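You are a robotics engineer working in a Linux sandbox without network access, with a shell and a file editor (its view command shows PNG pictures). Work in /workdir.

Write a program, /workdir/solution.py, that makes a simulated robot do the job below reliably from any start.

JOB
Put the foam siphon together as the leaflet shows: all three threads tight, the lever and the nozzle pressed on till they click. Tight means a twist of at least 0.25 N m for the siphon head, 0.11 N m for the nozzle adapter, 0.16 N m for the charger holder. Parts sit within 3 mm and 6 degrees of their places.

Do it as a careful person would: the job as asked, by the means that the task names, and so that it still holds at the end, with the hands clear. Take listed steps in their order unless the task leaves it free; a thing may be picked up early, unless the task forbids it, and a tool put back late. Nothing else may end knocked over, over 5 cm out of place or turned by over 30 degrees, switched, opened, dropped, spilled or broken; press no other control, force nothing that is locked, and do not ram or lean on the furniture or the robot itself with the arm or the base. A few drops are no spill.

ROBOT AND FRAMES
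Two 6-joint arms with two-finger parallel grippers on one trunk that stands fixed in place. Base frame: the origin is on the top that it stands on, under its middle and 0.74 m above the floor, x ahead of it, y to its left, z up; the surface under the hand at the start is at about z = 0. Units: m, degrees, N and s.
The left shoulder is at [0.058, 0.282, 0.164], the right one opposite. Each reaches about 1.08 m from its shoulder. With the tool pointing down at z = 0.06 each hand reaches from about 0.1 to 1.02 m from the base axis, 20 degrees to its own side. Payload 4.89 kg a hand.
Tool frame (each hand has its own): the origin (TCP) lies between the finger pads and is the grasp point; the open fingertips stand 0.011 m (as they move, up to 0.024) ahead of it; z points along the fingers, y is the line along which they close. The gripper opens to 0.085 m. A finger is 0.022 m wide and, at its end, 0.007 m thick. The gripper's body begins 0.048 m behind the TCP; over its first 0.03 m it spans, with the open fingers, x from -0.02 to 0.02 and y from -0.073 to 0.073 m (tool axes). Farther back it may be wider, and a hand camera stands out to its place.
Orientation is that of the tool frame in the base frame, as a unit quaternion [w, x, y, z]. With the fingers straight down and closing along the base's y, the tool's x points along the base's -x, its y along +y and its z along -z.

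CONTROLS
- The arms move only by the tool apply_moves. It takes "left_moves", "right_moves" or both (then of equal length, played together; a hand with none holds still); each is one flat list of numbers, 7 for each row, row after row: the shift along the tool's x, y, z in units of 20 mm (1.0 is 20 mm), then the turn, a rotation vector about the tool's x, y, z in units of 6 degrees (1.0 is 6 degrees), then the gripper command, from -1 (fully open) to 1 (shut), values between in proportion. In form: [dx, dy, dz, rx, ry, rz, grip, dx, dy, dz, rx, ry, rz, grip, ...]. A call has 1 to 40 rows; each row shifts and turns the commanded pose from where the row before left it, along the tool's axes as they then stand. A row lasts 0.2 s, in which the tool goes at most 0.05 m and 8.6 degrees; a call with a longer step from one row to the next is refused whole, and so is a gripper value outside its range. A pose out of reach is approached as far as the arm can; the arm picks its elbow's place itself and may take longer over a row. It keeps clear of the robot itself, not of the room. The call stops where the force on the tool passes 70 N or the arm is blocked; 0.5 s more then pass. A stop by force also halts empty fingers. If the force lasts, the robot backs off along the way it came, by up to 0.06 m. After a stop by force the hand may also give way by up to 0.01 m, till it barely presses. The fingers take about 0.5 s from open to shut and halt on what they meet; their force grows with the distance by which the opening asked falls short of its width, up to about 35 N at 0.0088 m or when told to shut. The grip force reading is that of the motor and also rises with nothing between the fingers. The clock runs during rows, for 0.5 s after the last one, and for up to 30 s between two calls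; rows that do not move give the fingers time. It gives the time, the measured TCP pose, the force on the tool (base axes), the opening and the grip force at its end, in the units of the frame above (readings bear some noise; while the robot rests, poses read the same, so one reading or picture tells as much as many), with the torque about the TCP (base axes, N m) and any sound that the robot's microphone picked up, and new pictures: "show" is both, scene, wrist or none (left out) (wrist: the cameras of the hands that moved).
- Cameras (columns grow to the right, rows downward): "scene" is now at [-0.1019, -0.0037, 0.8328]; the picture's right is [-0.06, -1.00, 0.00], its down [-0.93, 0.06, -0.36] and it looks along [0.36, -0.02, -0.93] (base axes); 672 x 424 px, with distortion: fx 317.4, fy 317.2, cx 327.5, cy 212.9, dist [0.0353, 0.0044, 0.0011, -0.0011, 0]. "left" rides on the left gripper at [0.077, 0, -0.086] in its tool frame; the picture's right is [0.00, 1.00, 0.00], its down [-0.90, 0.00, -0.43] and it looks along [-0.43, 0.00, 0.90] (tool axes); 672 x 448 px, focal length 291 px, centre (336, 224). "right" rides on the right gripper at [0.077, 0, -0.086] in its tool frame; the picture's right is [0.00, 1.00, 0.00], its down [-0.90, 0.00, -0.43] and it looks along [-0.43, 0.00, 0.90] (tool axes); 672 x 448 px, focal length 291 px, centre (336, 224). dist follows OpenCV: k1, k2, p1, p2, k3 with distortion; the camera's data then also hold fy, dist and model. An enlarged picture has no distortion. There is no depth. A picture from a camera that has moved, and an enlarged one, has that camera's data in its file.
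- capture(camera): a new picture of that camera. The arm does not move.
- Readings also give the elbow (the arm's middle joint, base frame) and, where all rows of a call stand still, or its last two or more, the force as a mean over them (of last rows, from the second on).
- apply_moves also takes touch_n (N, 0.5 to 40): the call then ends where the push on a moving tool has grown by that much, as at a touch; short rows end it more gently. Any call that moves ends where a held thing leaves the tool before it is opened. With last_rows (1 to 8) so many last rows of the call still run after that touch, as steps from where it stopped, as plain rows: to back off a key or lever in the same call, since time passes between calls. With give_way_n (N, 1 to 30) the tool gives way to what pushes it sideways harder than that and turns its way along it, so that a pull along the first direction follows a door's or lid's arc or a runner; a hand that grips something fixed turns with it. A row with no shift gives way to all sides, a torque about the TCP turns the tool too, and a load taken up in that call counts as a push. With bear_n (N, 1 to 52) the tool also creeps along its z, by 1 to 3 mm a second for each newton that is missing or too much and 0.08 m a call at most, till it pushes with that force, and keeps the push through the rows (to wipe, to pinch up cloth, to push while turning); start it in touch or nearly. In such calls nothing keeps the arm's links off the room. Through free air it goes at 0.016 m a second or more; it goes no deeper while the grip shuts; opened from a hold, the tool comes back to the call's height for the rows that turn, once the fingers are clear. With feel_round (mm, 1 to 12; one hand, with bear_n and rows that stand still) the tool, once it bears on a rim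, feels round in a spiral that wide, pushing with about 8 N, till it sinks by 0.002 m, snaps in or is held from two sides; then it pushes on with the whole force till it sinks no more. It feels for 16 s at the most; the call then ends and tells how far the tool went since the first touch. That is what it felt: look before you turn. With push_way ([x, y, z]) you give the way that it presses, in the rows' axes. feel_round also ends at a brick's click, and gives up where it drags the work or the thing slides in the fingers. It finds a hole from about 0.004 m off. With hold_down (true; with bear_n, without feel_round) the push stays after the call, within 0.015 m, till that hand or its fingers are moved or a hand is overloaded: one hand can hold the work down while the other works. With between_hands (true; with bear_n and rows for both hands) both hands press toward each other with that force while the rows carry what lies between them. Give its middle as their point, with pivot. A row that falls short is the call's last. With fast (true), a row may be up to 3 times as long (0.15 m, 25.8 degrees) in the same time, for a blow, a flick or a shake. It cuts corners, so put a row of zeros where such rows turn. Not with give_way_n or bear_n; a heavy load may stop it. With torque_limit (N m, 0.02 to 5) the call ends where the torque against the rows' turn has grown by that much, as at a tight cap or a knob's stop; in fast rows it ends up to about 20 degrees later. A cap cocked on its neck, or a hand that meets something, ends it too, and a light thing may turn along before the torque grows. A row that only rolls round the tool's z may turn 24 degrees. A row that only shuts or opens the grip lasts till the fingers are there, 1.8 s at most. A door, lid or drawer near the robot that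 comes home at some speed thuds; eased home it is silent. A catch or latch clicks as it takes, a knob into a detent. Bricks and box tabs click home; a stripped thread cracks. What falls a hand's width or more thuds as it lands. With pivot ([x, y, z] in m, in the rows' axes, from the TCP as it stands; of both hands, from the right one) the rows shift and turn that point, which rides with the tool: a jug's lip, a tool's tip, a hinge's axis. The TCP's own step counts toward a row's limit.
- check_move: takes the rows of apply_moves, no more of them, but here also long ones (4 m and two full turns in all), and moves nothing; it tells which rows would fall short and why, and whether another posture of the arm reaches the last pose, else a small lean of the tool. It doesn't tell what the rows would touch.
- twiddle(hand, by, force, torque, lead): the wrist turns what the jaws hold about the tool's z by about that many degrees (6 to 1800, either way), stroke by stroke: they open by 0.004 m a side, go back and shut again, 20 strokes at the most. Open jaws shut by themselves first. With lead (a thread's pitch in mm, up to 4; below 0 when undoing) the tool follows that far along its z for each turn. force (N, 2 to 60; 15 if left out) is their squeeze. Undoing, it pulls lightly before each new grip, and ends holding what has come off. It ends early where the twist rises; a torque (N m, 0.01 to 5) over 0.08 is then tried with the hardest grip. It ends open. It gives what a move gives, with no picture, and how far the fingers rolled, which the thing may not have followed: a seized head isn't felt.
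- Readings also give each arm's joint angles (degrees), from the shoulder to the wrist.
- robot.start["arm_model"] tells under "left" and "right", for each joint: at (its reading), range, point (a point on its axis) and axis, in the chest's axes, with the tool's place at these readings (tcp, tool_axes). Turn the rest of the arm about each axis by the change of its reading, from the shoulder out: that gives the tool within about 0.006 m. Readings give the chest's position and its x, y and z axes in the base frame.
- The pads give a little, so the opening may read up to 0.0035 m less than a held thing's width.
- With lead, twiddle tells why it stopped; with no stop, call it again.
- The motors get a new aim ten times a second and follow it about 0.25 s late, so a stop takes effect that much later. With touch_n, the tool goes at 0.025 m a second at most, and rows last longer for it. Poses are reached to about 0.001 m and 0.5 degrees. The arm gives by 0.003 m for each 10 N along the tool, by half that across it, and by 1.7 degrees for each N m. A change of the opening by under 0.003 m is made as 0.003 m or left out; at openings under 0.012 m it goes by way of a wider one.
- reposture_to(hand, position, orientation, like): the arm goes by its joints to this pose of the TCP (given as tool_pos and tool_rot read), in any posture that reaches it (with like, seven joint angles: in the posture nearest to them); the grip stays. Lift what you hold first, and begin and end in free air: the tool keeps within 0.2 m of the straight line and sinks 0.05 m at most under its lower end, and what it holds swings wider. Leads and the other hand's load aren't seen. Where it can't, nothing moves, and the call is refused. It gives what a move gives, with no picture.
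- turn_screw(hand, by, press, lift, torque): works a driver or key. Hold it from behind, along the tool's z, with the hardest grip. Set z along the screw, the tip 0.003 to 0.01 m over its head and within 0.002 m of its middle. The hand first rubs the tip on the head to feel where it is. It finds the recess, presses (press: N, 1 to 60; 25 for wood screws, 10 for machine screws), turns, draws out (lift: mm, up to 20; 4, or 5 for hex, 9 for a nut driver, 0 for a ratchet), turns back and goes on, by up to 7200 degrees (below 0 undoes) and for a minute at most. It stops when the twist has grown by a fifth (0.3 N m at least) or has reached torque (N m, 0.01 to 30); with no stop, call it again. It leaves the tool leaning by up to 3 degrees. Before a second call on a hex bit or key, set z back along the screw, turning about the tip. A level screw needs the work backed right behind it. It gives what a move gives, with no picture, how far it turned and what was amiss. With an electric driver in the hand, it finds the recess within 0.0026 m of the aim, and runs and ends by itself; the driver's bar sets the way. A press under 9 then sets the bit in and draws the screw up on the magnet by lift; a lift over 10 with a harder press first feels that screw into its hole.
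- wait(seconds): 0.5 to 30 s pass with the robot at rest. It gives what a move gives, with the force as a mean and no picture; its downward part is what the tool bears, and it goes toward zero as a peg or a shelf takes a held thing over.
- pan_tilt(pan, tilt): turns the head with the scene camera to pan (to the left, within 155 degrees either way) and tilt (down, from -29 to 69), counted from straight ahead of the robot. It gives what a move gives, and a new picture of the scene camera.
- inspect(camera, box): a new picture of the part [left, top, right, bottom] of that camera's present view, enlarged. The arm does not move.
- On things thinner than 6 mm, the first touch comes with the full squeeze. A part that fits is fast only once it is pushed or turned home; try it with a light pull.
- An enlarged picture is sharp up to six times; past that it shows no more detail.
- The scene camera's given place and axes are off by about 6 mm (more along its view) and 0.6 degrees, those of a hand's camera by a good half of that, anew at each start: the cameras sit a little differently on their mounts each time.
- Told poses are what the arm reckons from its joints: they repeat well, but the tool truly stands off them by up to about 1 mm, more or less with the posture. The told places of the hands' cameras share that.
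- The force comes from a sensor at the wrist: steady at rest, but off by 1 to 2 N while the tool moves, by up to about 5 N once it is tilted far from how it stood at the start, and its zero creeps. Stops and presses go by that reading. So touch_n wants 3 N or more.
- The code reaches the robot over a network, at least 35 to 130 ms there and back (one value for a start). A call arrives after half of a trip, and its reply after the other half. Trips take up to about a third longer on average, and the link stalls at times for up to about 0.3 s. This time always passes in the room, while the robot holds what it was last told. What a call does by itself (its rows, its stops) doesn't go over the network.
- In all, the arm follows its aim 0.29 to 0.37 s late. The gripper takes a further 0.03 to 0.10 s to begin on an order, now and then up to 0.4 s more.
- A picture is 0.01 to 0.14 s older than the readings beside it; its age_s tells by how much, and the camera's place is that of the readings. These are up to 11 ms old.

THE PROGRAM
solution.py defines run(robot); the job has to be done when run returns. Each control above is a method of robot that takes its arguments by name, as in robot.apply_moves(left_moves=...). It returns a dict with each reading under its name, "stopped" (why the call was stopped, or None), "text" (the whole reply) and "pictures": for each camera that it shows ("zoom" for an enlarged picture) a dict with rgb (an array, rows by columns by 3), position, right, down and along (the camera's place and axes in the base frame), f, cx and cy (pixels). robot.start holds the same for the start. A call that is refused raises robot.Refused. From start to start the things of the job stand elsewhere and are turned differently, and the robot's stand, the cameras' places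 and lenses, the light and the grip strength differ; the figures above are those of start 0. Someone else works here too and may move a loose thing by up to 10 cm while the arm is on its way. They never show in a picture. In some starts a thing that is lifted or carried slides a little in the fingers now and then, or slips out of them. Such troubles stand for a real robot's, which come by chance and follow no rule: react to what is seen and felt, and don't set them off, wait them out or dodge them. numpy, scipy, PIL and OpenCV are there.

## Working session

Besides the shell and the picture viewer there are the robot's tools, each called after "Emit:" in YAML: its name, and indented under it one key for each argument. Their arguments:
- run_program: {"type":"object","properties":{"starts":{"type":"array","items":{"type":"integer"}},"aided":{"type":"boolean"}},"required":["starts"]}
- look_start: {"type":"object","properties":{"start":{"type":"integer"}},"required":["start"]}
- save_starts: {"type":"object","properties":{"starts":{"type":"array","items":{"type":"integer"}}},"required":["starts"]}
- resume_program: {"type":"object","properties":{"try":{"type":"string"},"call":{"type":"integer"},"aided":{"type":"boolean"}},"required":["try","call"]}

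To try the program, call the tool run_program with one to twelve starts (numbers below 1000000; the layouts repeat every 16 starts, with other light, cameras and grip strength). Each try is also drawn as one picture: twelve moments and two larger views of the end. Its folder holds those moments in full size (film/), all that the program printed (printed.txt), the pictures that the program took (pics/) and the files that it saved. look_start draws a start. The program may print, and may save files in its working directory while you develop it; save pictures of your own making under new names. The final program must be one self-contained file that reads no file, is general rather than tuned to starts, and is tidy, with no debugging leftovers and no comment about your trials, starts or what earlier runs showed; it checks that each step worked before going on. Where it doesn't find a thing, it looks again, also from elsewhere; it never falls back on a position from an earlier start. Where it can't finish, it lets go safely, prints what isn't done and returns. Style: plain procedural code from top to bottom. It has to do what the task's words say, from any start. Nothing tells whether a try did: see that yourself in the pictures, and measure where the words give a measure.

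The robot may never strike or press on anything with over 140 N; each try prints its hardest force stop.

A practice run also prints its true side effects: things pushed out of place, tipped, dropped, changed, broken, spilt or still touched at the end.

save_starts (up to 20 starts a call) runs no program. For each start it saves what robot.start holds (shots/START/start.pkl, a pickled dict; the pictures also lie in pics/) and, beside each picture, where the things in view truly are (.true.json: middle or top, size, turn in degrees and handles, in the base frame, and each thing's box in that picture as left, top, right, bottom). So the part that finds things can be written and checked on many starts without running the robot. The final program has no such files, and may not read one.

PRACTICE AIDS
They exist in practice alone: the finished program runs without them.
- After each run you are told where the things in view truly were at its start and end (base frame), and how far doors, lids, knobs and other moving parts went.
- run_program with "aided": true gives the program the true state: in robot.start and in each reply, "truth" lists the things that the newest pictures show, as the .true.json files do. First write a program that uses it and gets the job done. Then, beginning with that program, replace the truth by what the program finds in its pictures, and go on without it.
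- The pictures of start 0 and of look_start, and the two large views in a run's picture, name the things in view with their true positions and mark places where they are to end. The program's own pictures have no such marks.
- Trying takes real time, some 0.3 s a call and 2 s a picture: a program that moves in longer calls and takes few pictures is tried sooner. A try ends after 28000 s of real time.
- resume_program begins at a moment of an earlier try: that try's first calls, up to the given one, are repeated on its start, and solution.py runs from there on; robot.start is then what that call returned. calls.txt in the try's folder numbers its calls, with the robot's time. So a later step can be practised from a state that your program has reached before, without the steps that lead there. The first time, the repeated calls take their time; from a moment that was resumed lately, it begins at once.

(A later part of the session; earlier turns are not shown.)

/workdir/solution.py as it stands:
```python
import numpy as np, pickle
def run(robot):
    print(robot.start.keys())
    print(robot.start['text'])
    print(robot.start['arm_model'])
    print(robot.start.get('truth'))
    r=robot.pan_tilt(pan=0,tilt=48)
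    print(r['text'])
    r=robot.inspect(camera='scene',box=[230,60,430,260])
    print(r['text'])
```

View /tmp/m0.png

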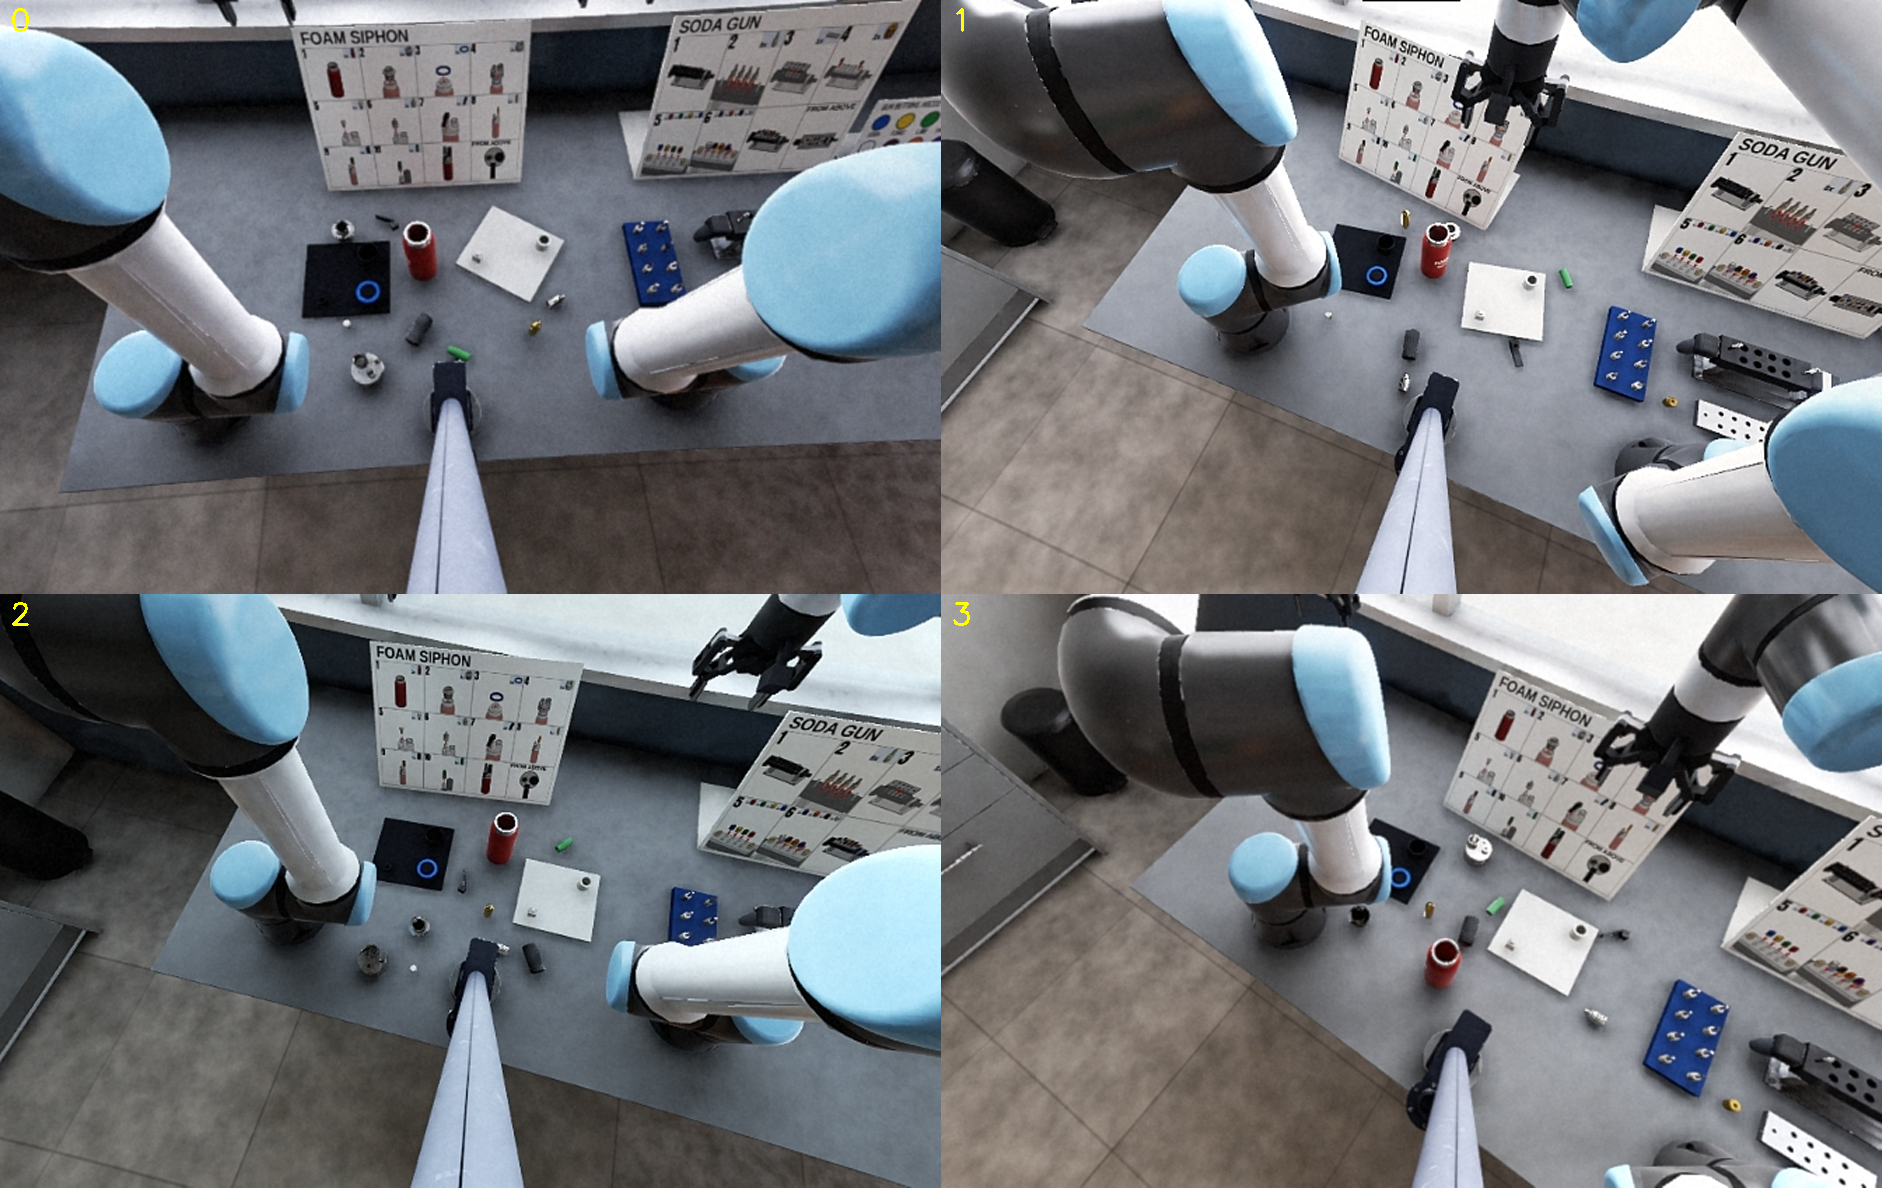

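View /tmp/m1.png

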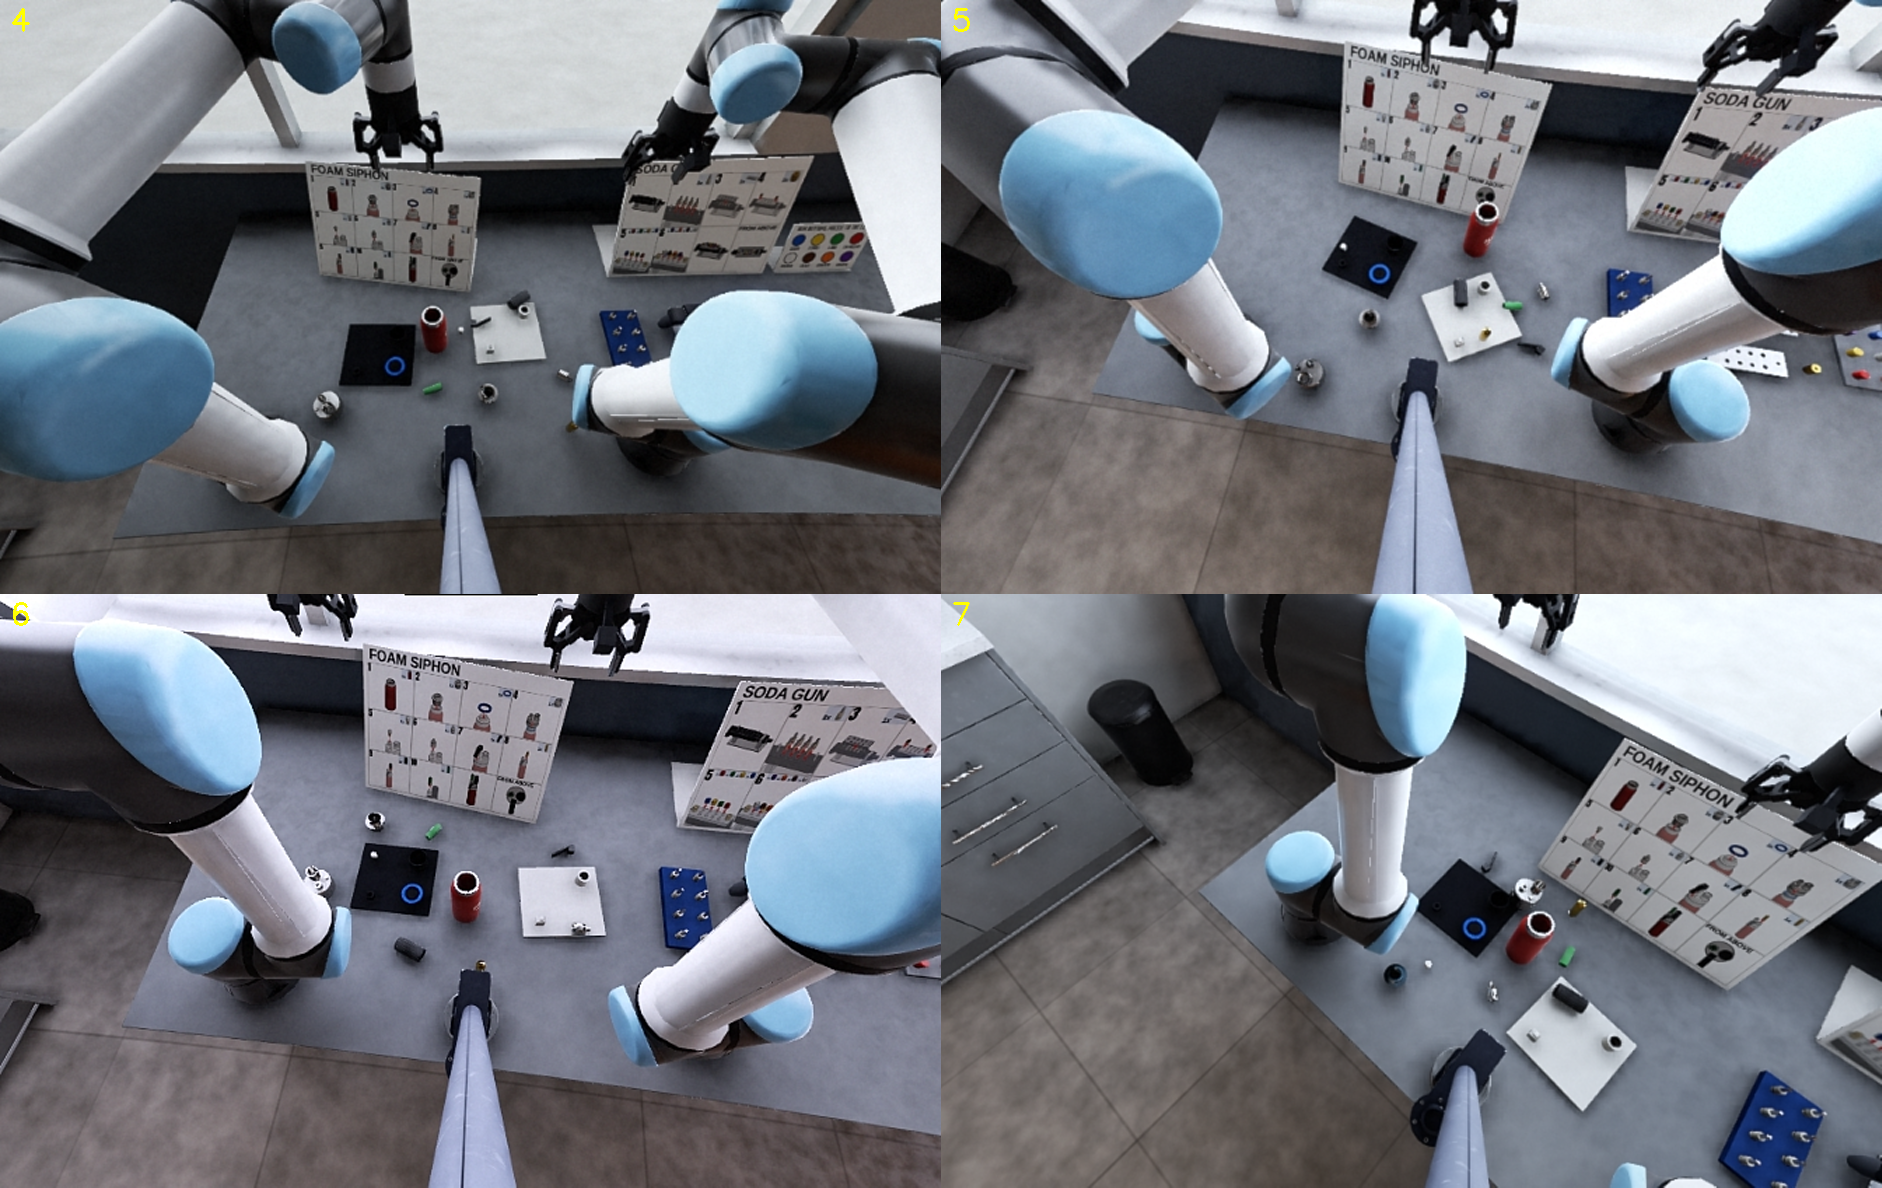

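View /tmp/m2.png

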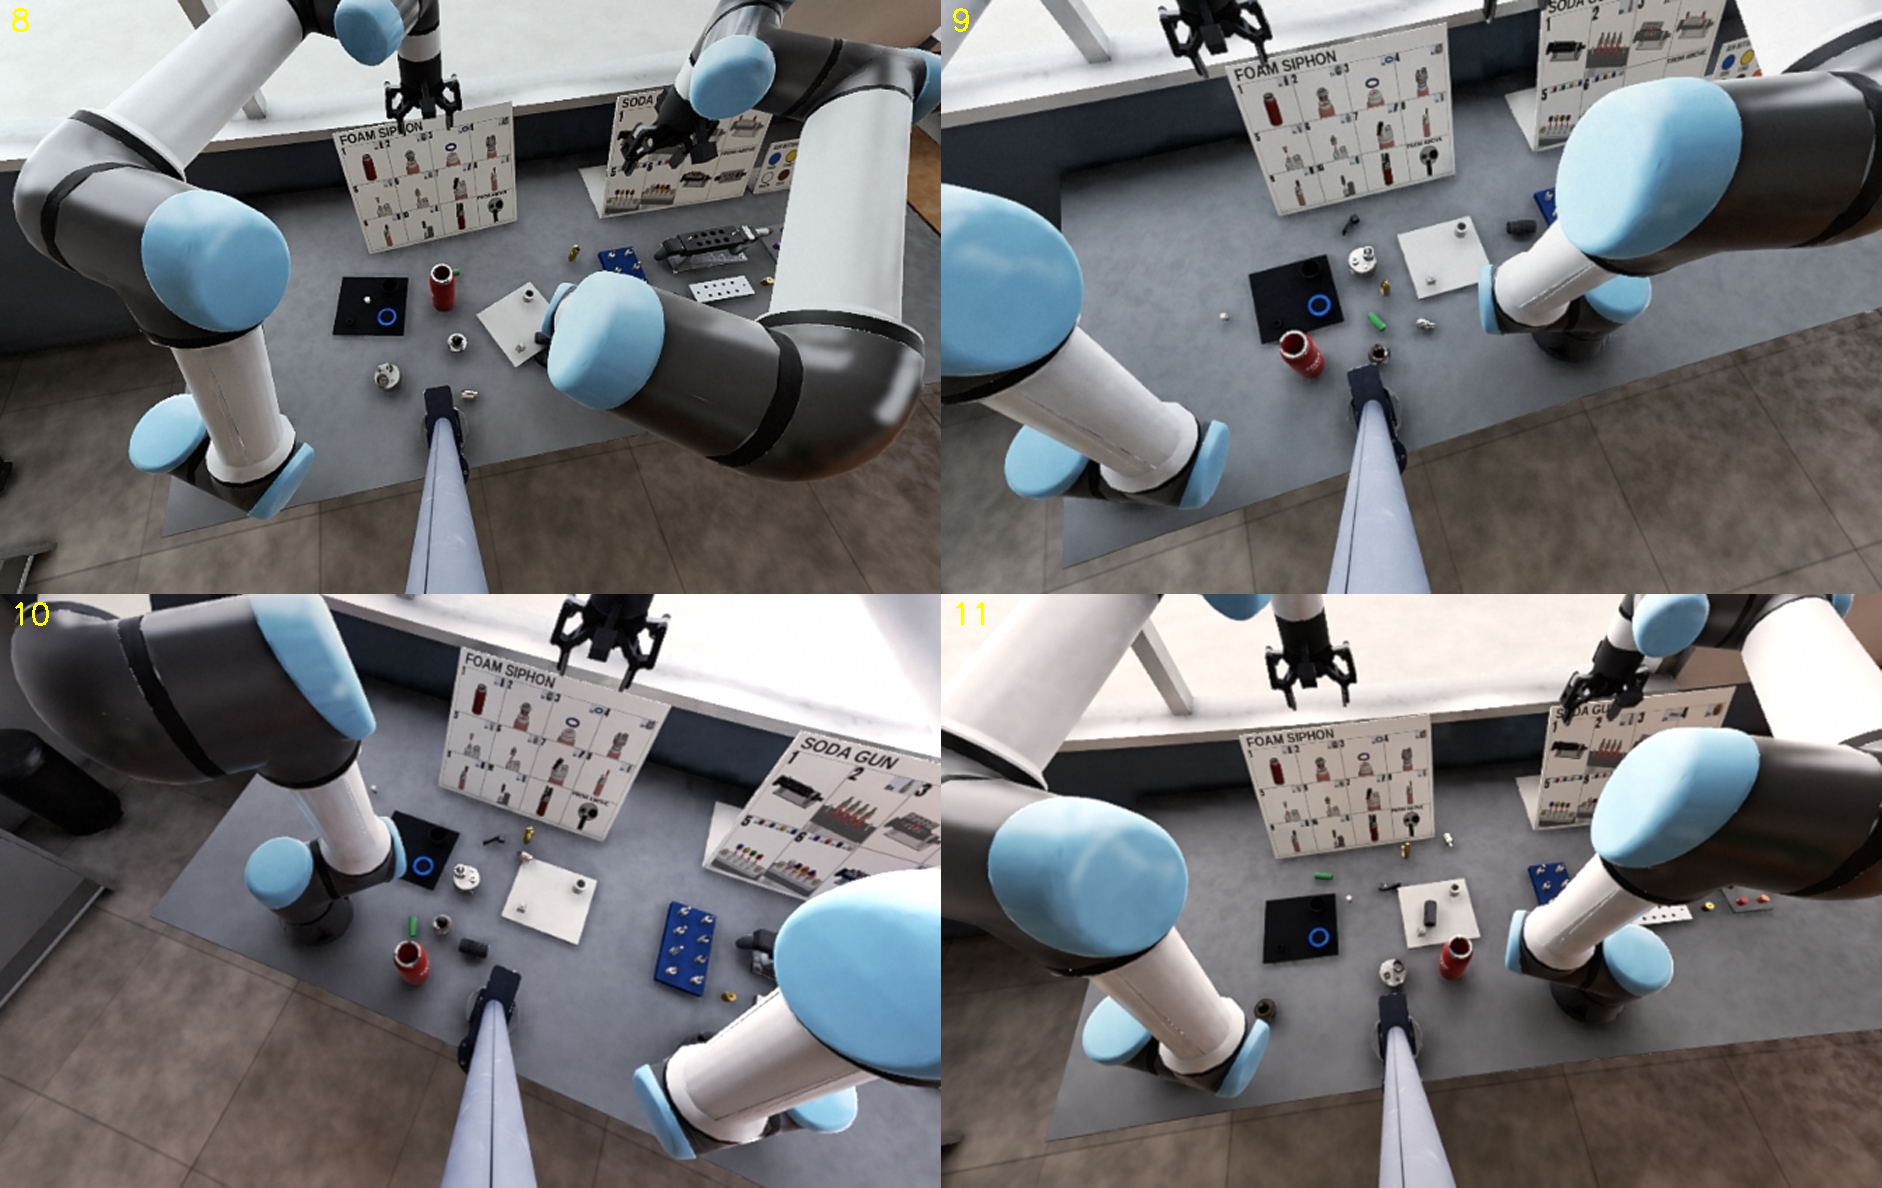

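View /tmp/m3.png

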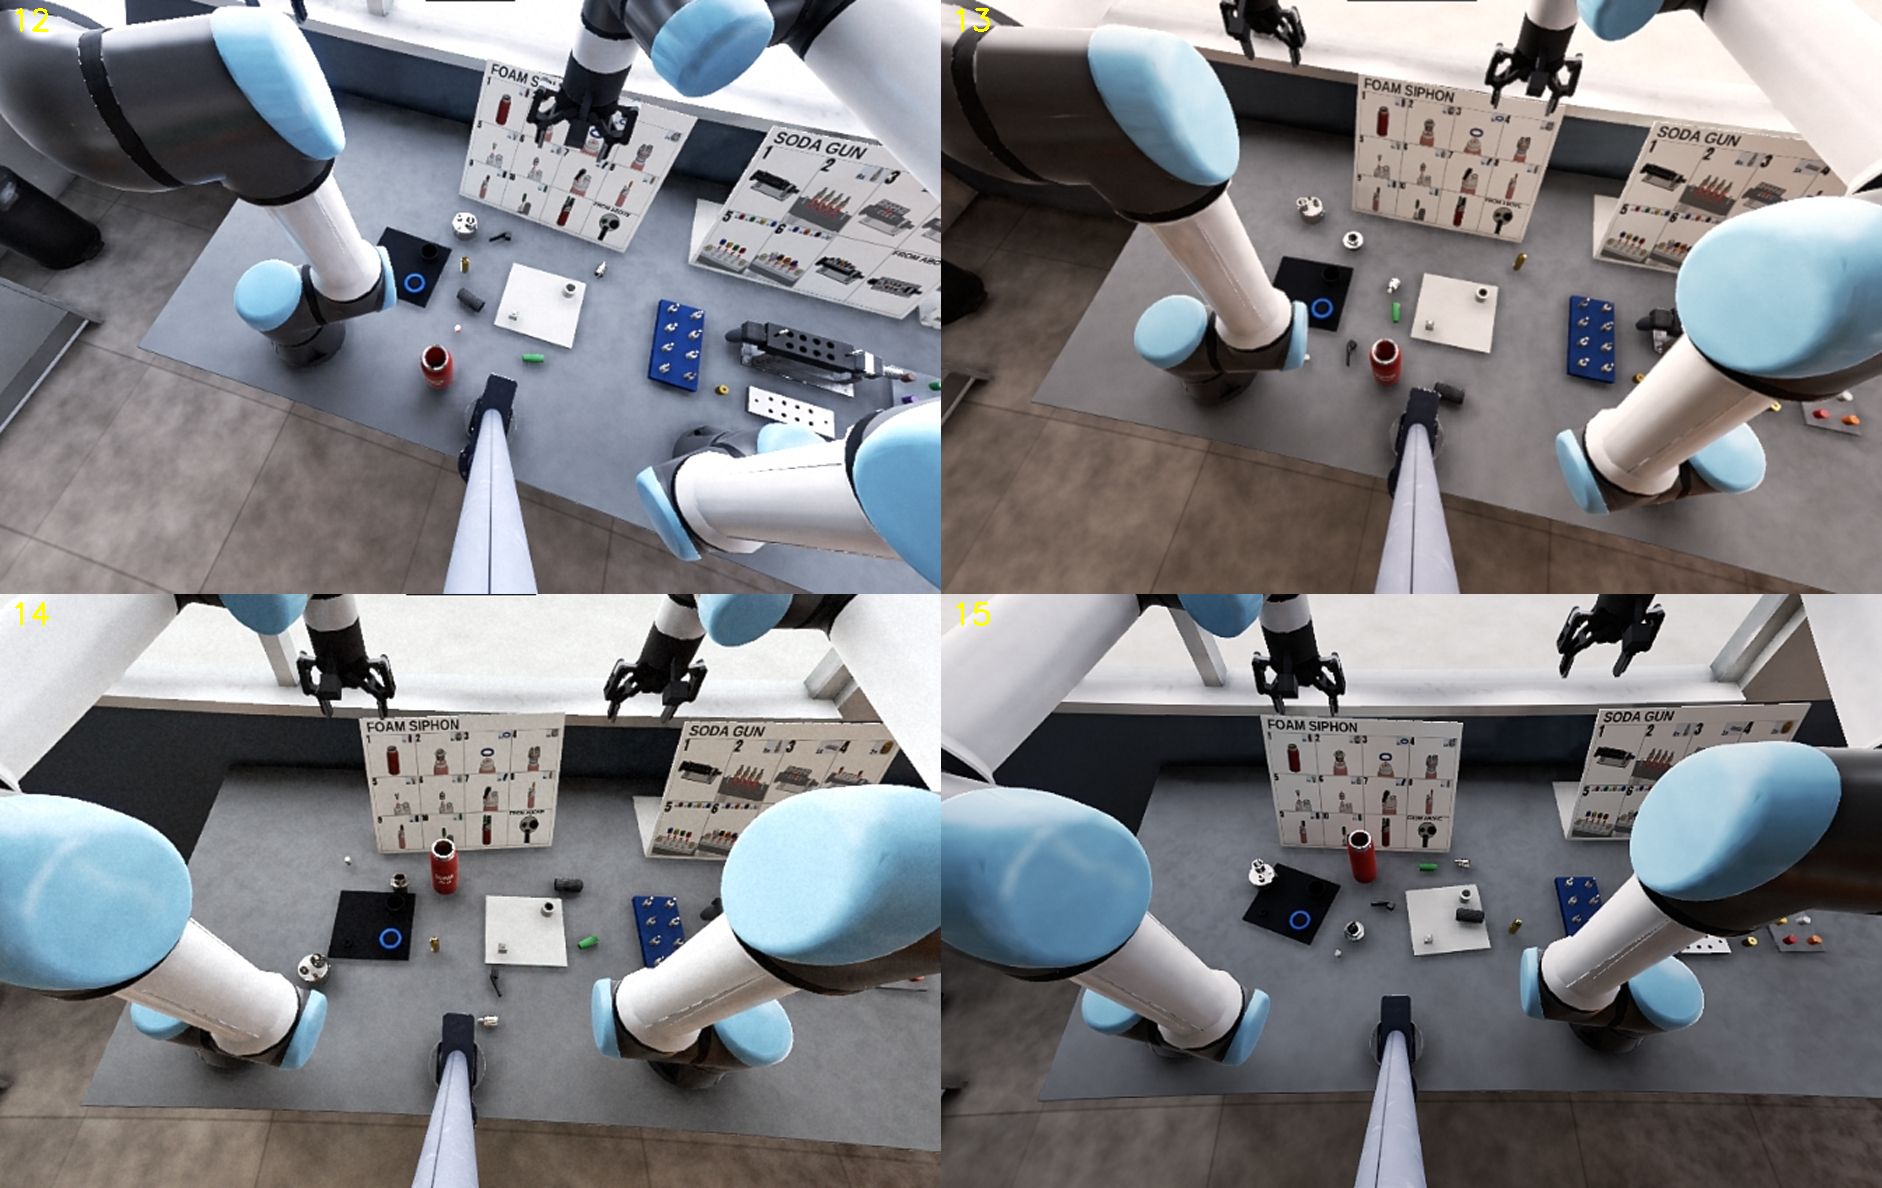

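```bash
cd /workdir; mkdir -p dev; cat > dev/base.py <<'E'
import numpy as np, cv2, pickle
from scipy.spatial.transform import Rotation as Rot
S={}
def q2R(q): return Rot.from_quat([q[1],q[2],q[3],q[0]]).as_matrix()
def R2q(R):
    q=Rot.from_matrix(R).as_quat(); return [float(q[3]),float(q[0]),float(q[1]),float(q[2])]
def Rz(a): return Rot.from_euler('z',a,degrees=True).as_matrix()
def Ry(a): return Rot.from_euler('y',a,degrees=True).as_matrix()
def Rx(a): return Rot.from_euler('x',a,degrees=True).as_matrix()
DOWN=np.diag([-1.,1,-1])
def pose(h): return np.array(S['r'][h+'_tool_pos']),q2R(S['r'][h+'_tool_rot'])
def rows_to(p0,R0,p1,R1,g,step=0.04,ang=8):
    rv=Rot.from_matrix(R0.T@R1).as_rotvec()
    n=max(1,int(np.ceil(max(np.linalg.norm(p1-p0)/step,np.degrees(np.linalg.norm(rv))/ang))))
    out=[];R=R0
    for i in range(n):
        out.append([*(R.T@(p1-p0)/n/0.02),*(np.degrees(rv)/n/6),g]);R=R@Rot.from_rotvec(rv/n).as_matrix()
    return out
def go(robot,h,p,R,g=-1,step=0.04,**kw):
    p0,R0=pose(h)
    rows=rows_to(p0,R0,np.array(p,float),R,g,step)
    for i in range(0,len(rows),40):
        S['r']=robot.apply_moves(**{h+'_moves':[float(v) for r in rows[i:i+40] for v in r]},**kw)
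    p2,R2=pose(h)
    print(h,'go',np.round(p,4),'err',np.round(p2-p,4),round(np.degrees(Rot.from_matrix(R.T@R2).magnitude()),2),S['r']['stopped'],S['r'][h+'_joint angles'],S['r'][h+'_contact_force'],S['r'][h+'_opening'])
    return S['r']
def proj(pic,P):
    d=np.asarray(P)-pic['position']
    return np.stack([pic['cx']+pic['f']*(d@pic['right'])/(d@pic['along']),pic['cy']+pic['f']*(d@pic['down'])/(d@pic['along'])],-1)
E
cat dev/base.py > solution.py; cat >> solution.py <<'E'
def run(robot):
    S['r']=robot.start
    R=Ry(-35)@DOWN
    go(robot,'left',[0.45,0.2,0.40],DOWN)
    r=go(robot,'left',[0.37,0.03,0.29],R,show='wrist')
    print(r['text'])
    for b in ([100,40,400,240],[300,40,600,240],[100,200,400,400],[300,200,600,400]):
        robot.inspect(camera='left',box=b)
E
```

```text
(no output)
```

Emit:
run_program:
  starts: [0]

```text
start 0: the program ran to its end; ended at 4 s after 6 calls; force stops 0; side effects: none; picture: runs/003_start0/film.png
truly, at the start (base frame, m): siphon bottle middle [0.295, 0.043, 0.073], turned -170.0 degrees; infusion sieve middle [0.38, 0.203, 0.018], turned -84.0 degrees; head gasket middle [0.24, 0.15, 0.023], turned 90.0 degrees; piston valve middle [0.178, 0.19, 0.012], turned 179.0 degrees; gas charger middle [0.144, -0.162, 0.033], turned 38.0 degrees; siphon head middle [0.087, 0.148, 0.028], turned 38.0 degrees; nozzle adapter middle [0.205, -0.216, 0.011], turned 28.0 degrees; siphon lever middle [0.406, 0.116, 0.008], turned -36.0 degrees; charger holder middle [0.161, 0.053, 0.015], turned -117.0 degrees; foam nozzle middle [0.111, -0.018, 0.008], turned 63.0 degrees; siphon leaflet middle [0.587, 0.032, 0.133], turned -90.0 degrees; gun valve middle [0.347, -0.401, 0.029], turned 90.0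 degrees
truly, at the end (base frame, m): siphon bottle middle [0.295, 0.043, 0.073], turned -170.0 degrees; infusion sieve middle [0.38, 0.203, 0.018], turned -84.0 degrees; head gasket middle [0.24, 0.15, 0.023], turned 90.0 degrees; piston valve middle [0.178, 0.19, 0.012], turned 179.0 degrees; gas charger middle [0.144, -0.162, 0.033], turned 38.0 degrees; siphon head middle [0.087, 0.148, 0.028], turned 38.0 degrees; nozzle adapter middle [0.205, -0.216, 0.011], turned 28.0 degrees; siphon lever middle [0.406, 0.116, 0.008], turned -36.0 degrees; charger holder middle [0.161, 0.053, 0.015], turned -117.0 degrees; foam nozzle middle [0.111, -0.018, 0.008], turned 63.0 degrees; siphon leaflet middle [0.587, 0.032, 0.133], turned -90.0 degrees; charger rack middle [0.32, -0.138, 0.019], turned -123.0 degrees; sieve rack middle [0.28, 0.195, 0.017], turned -90.0 degrees; gun valve middle [0.347, -0.401, 0.029], turned 90.0 degrees
left go [0.45 0.2  0.4 ] err [-0.0003 -0.0002 -0.0001] 0.23 None [12.1, -8.3, 0.0, 89.9, 81.8, 90.1, 12.1] [-0.4, 0.3, 0.1] 0.0851
left go [0.37 0.03 0.29] err [ 0.     -0.0001  0.0004] 0.36 None [47.9, -7.1, 0.0, 117.8, 135.6, 115.0, 42.4] [-2.7, -0.3, -0.6] 0.0851
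clock: 3.8
left_tool_pos: [0.37, 0.0299, 0.2904]
left_tool_rot: [0.298, -0.001, 0.955, 0.0]
left_contact_force: [-2.7, -0.3, -0.6]
left_moment: [0.03, -0.35, -0.03]
left_opening: 0.0851
left_gripper_force: 0.1
left_joint angles: [47.9, -7.1, 0.0, 117.8, 135.6, 115.0, 42.4]
left_elbow: [0.0198, 0.454, 0.5861]
right_tool_pos: [0.4993, -0.2559, 0.4045]
right_tool_rot: [0.0, 0.0, 1.0, 0.0]
right_contact_force: [-0.1, 0.1, -0.1]
right_moment: [-0.01, -0.01, 0.0]
right_opening: 0.0851
right_gripper_force: 0.1
right_joint angles: [3.9, -5.1, 0.0, 86.4, 81.3, 90.0, 3.9]
right_elbow: [0.0221, -0.4161, 0.587]
left joints allow a turn about the tool's z of: [210.0, -130.0]
chest position: [0.0, 0.0001, 0.1641]
chest axes: [[1.0, 0.0, 0.0], [0.0, 1.0, 0.0], [0.0, 0.0, 1.0]]
head pan, tilt: [-3.6, 68.7]
```

```bash
cd /workdir; ls runs/003_start0/pics; python3 -c "
import cv2,numpy as np,glob
f=sorted(glob.glob('runs/003_start0/pics/*zoom.png'))
ims=[cv2.imread(x)[::-1,::-1] for x in f]
print([i.shape for i in ims])
cv2.imwrite('/tmp/a.png',np.vstack([np.hstack([ims[3],ims[2]]),np.hstack([ims[1],ims[0]])]))
"
```

```text
000_left.json
000_left.png
000_right.json
000_right.png
000_scene.json
000_scene.png
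002_left.json
002_left.png
003_zoom.json
003_zoom.png
004_zoom.json
004_zoom.png
005_zoom.json
005_zoom.png
006_zoom.json
006_zoom.png
[(448, 672, 3), (448, 672, 3), (448, 672, 3), (448, 672, 3)]
```

View /tmp/a.png

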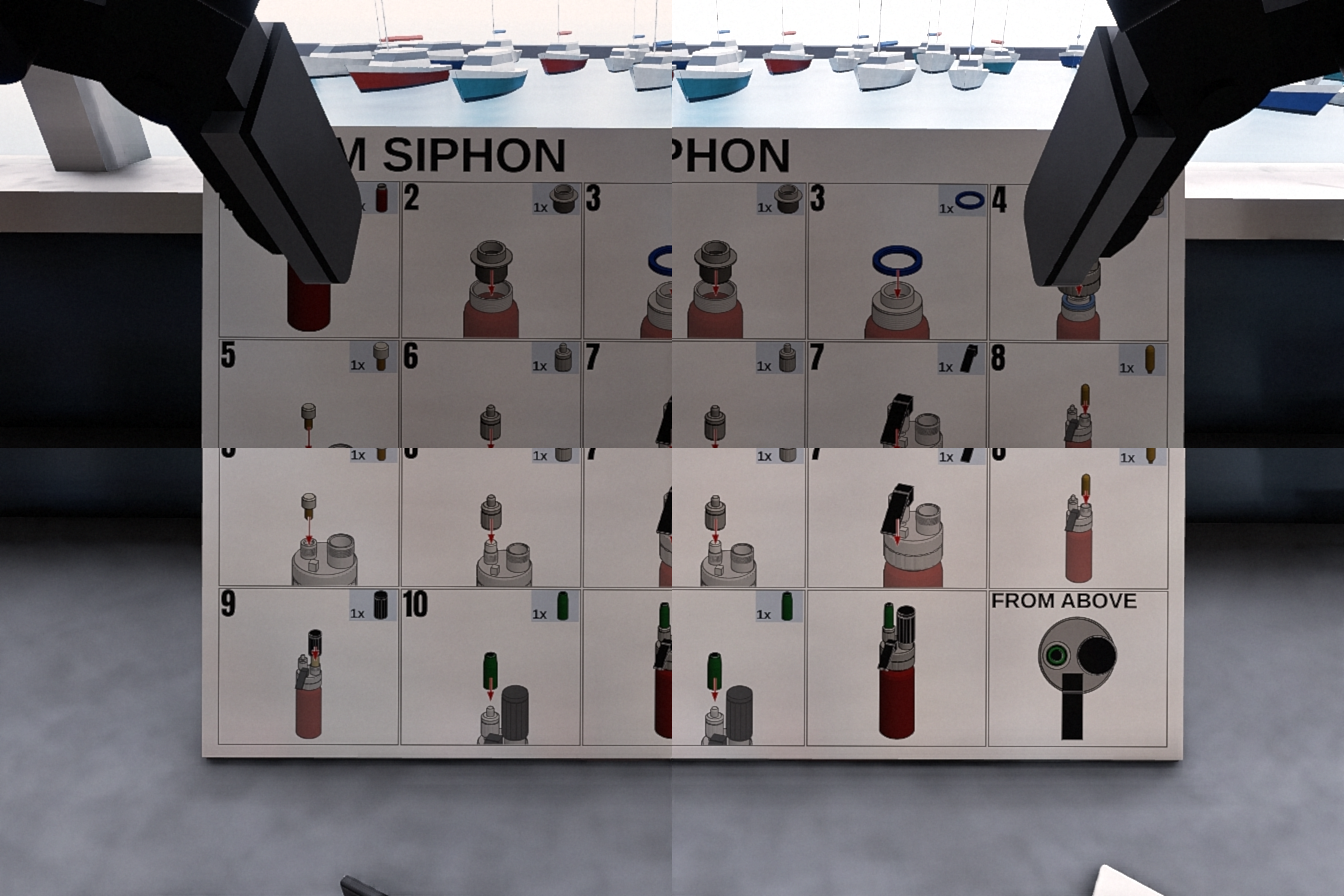

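```bash
cd /workdir; cat dev/base.py > solution.py; cat >> solution.py <<'E'
def zoom(robot,h,pic,P,half):
    c=proj(pic,P); d=(np.asarray(P)-pic['position'])@pic['along']; w=max(half*pic['f']/d,37.4)
    box=[c[0]-w*1.5,c[1]-w,c[0]+w*1.5,c[1]+w]
    box=[int(max(0,box[0])),int(max(0,box[1])),int(min(672,box[2])),int(min(448,box[3]))]
    return robot.inspect(camera=h,box=box)['pictures']['zoom']
def run(robot):
    S['r']=robot.start
    R=Ry(-45)@DOWN
    go(robot,'left',[0.45,0.2,0.40],DOWN)
    r=go(robot,'left',[0.40,0.03,0.32],R,show='wrist')
    pic=r['pictures']['left']
    ims=[]
    for i in range(3):
        for j in range(4):
            y=0.032+0.1535-j*0.1023
            s=0.215-i*0.087
            P=[0.493+s*0.42,y,s*0.91]
            z=zoom(robot,'left',pic,P,0.04)
            ims.append(cv2.resize(z['rgb'][::-1,::-1,::-1],(672,448))[:,76:596])
    cv2.imwrite('leaf.png',np.vstack([np.hstack(ims[i*4:i*4+4]) for i in range(3)]))
E
```

```text
(no output)
```

Emit:
run_program:
  starts: [0]

```text
start 0: the program ran to its end; ended at 4 s after 14 calls; force stops 0; side effects: none; picture: runs/004_start0/film.png
truly, at the start (base frame, m): siphon bottle middle [0.295, 0.043, 0.073], turned -170.0 degrees; infusion sieve middle [0.38, 0.203, 0.018], turned -84.0 degrees; head gasket middle [0.24, 0.15, 0.023], turned 90.0 degrees; piston valve middle [0.178, 0.19, 0.012], turned 179.0 degrees; gas charger middle [0.144, -0.162, 0.033], turned 38.0 degrees; siphon head middle [0.087, 0.148, 0.028], turned 38.0 degrees; nozzle adapter middle [0.205, -0.216, 0.011], turned 28.0 degrees; siphon lever middle [0.406, 0.116, 0.008], turned -36.0 degrees; charger holder middle [0.161, 0.053, 0.015], turned -117.0 degrees; foam nozzle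 middle [0.111, -0.018, 0.008], turned 63.0 degrees; siphon leaflet middle [0.587, 0.032, 0.133], turned -90.0 degrees; gun valve middle [0.347, -0.401, 0.029], turned 90.0 degrees
truly, at the end (base frame, m): siphon bottle middle [0.295, 0.043, 0.073], turned -170.0 degrees; infusion sieve middle [0.38, 0.203, 0.018], turned -84.0 degrees; head gasket middle [0.24, 0.15, 0.023], turned 90.0 degrees; piston valve middle [0.178, 0.19, 0.012], turned 179.0 degrees; gas charger middle [0.144, -0.162, 0.033], turned 38.0 degrees; siphon head middle [0.087, 0.148, 0.028], turned 38.0 degrees; nozzle adapter middle [0.205, -0.216, 0.011], turned 28.0 degrees; siphon lever middle [0.406, 0.116, 0.008], turned -36.0 degrees; charger holder middle [0.161, 0.053, 0.015], turned -117.0 degrees; foam nozzle middle [0.111, -0.018, 0.008], turned 63.0 degrees; siphon leaflet middle [0.587, 0.032, 0.133], turned -90.0 degrees; charger rack middle [0.32, -0.138, 0.019], turned -123.0 degrees; sieve rack middle [0.28, 0.195, 0.017], turned -90.0 degrees; gun valve middle [0.347, -0.401, 0.029], turned 90.0 degrees
left go [0.45 0.2  0.4 ] err [-0.0003 -0.0002 -0.0001] 0.23 None [12.1, -8.3, 0.0, 89.9, 81.8, 90.1, 12.1] [-0.4, 0.3, 0.1] 0.0851
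left go [0.4  0.03 0.32] err [ 0.     -0.0001 -0.0002] 0.25 None [48.2, -5.6, 0.0, 118.2, 146.1, 121.8, 38.4] [-3.3, -0.7, -0.7] 0.0851
```

```bash
cd /workdir; ls runs/004_start0; python3 -c "
import cv2,numpy as np,glob
f=glob.glob('runs/004_start0/**/leaf.png',recursive=True)
im=cv2.imread(f[0]); im=(255*(im/255.)**0.6).astype('uint8'); cv2.imwrite('/tmp/a.png',im)
"
```

```text
calls.txt
film
film.png
leaf.png
pics
printed.txt
solution.py
```

View /tmp/a.png

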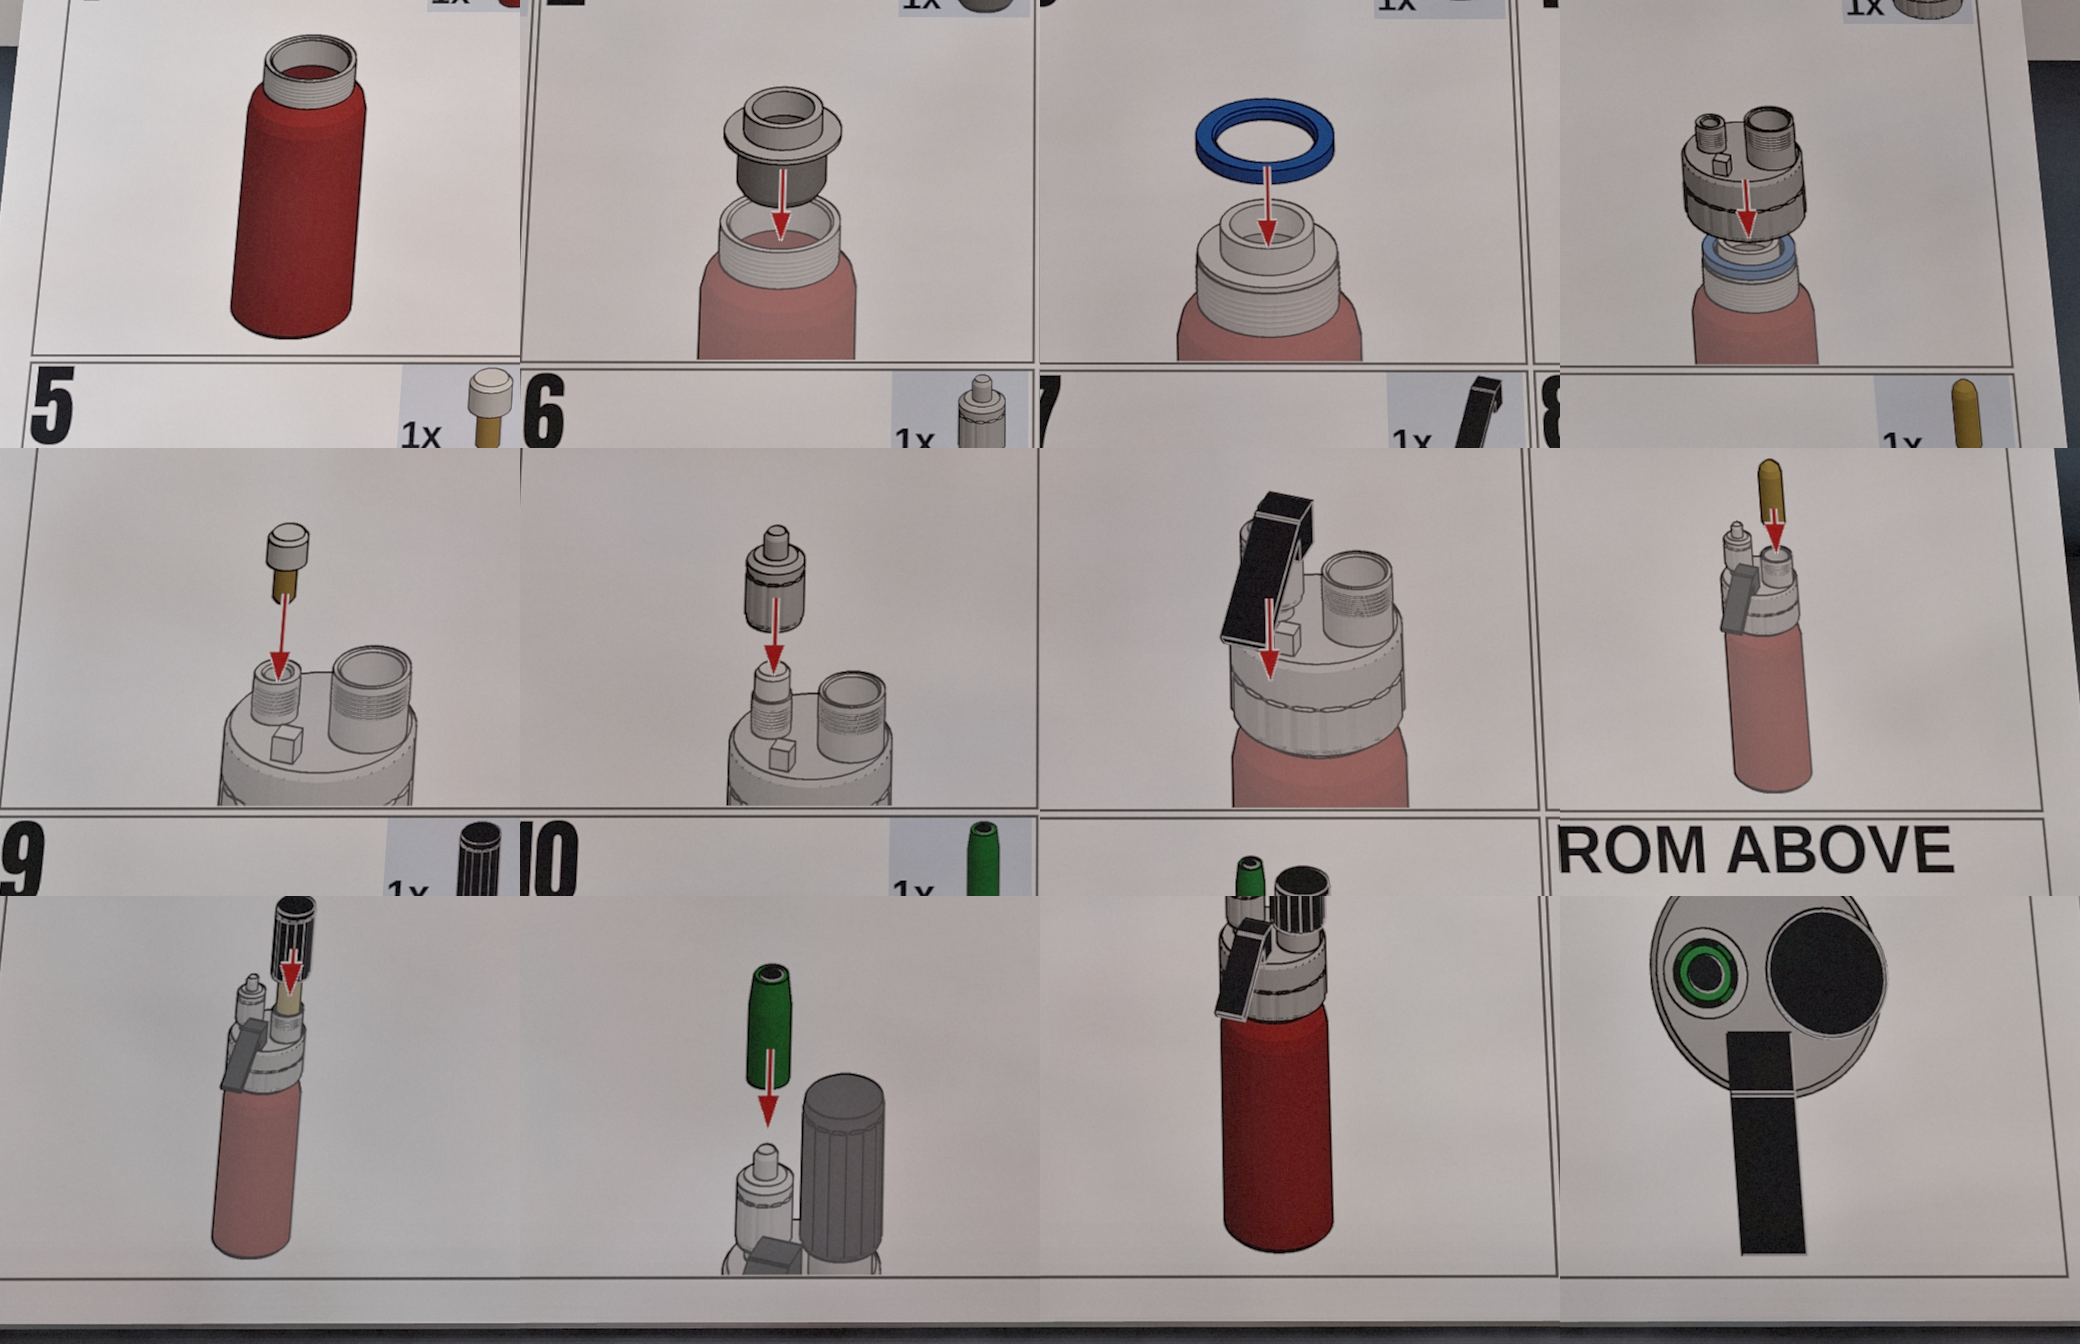

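```bash
cd /workdir; python3 -c "import torch" ; python3 -c "import sklearn"; python3 -c "import mujoco"; python3 -c "import numba"; python3 -c "import matplotlib"; which gcc; free -g | head -2
cat > /tmp/k.py <<'E'
import pickle, numpy as np
from scipy.spatial.transform import Rotation as Rot
from scipy.optimize import least_squares
def rot(ax,a): return Rot.from_rotvec(np.radians(a)*np.array(ax,float)).as_matrix()
def fk(h,q,P):
    s=1 if h=='left' else -1
    bx,by,d1,a2,a3,d4,d5,d6=P
    R=rot([0,0,-s],q[0]); p=np.array([bx,s*by,d1])
    R=R@rot([0,1,0],q[1]); p=p+R@[0,0,a2]
    R=R@rot([0,1,0],q[2]); p=p+R@[0,0,a3]
    R=R@rot([0,-1,0],q[3]); p=p+R@[0,-s*d4,d5*0]
    return R,p
def fk(h,q,P):
    s=1 if h=='left' else -1
    bx,by,d1,a2,a3,d4,d5,d6=P
    R=rot([0,0,-s],q[0]); p=np.array([bx,s*by,d1])
    R=R@rot([0,1,0],q[1]); p=p+R@[0,0,a2]
    R=R@rot([0,1,0],q[2]); p=p+R@[0,0,a3]
    R=R@rot([0,-1,0],q[3]); p=p+R@[d5,-s*d4,0]
    R=R@rot([s,0,0],q[4]-90); p=p+R@[0,0,-d6]
    R=R@rot([0,0,s],q[5])@np.diag([-1.,1,-1])
    return p,R
D=[]
for i in range(16):
    s=pickle.load(open(f'shots/{i}/start.pkl','rb'))
    for h in('left','right'):
        q=np.delete(s['arm_model'][h]['at'],2); D.append((h,q,np.array(s[h+'_tool_pos']),s[h+'_tool_rot']))
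D.append(('left',[47.9, -7.1, 117.8, 135.6, 115.0, 42.4],np.array([0.37, 0.0299, 0.2904]),[0.298, -0.001, 0.955, 0.0]))
D.append(('left',[48.2, -5.6, 118.2, 146.1, 121.8, 38.4],np.array([0.4, 0.0299, 0.3198]),[0.383, 0, 0.924, 0.0]))
P0=[.06,.42,.164,.425,.392,.134,.1,.242]
f=lambda P:np.concatenate([fk(h,q,P)[0]-p for h,q,p,_ in D])
print(np.abs(f(P0)).max(), f(P0).reshape(-1,3).mean(0))
r=least_squares(lambda P:np.r_[f(P),0.02*(P-P0)],P0); print(r.x.round(4),np.abs(r.fun).max())
for h,q,p,Q in D[-4:]:
    R=fk(h,q,P0)[1]; print(h,np.degrees((Rot.from_matrix(R).inv()*Rot.from_quat([*Q[1:],Q[0]])).magnitude()))
E
python3 /tmp/k.py
```

```text
               total        used        free      shared  buff/cache   available
Mem:               3           0           3           0           0           3
0.0004148612314165412 [-3.63747244e-05 -9.39234539e-05  4.56039609e-05]
[0.0601 0.42   0.164  0.425  0.3921 0.134  0.0999 0.2421] 0.0004023971504176216
left 0.0644588211008593
right 0.03162277656555407
left 0.05380974511111779
left 0.1851103750679579Traceback (most recent call last):
  File "<string>", line 1, in <module>
    import torch
ModuleNotFoundError: No module named 'torch'
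Traceback (most recent call last):
  File "<string>", line 1, in <module>
    import sklearn
ModuleNotFoundError: No module named 'sklearn'
Traceback (most recent call last):
  File "<string>", line 1, in <module>
    import numba
ModuleNotFoundError: No module named 'numba'
Traceback (most recent call last):
  File "<string>", line 1, in <module>
    import matplotlib
ModuleNotFoundError: No module named 'matplotlib'
which: no gcc in (/usr/local/sbin:/usr/local/bin:/usr/sbin:/usr/bin:/sbin:/bin)
```

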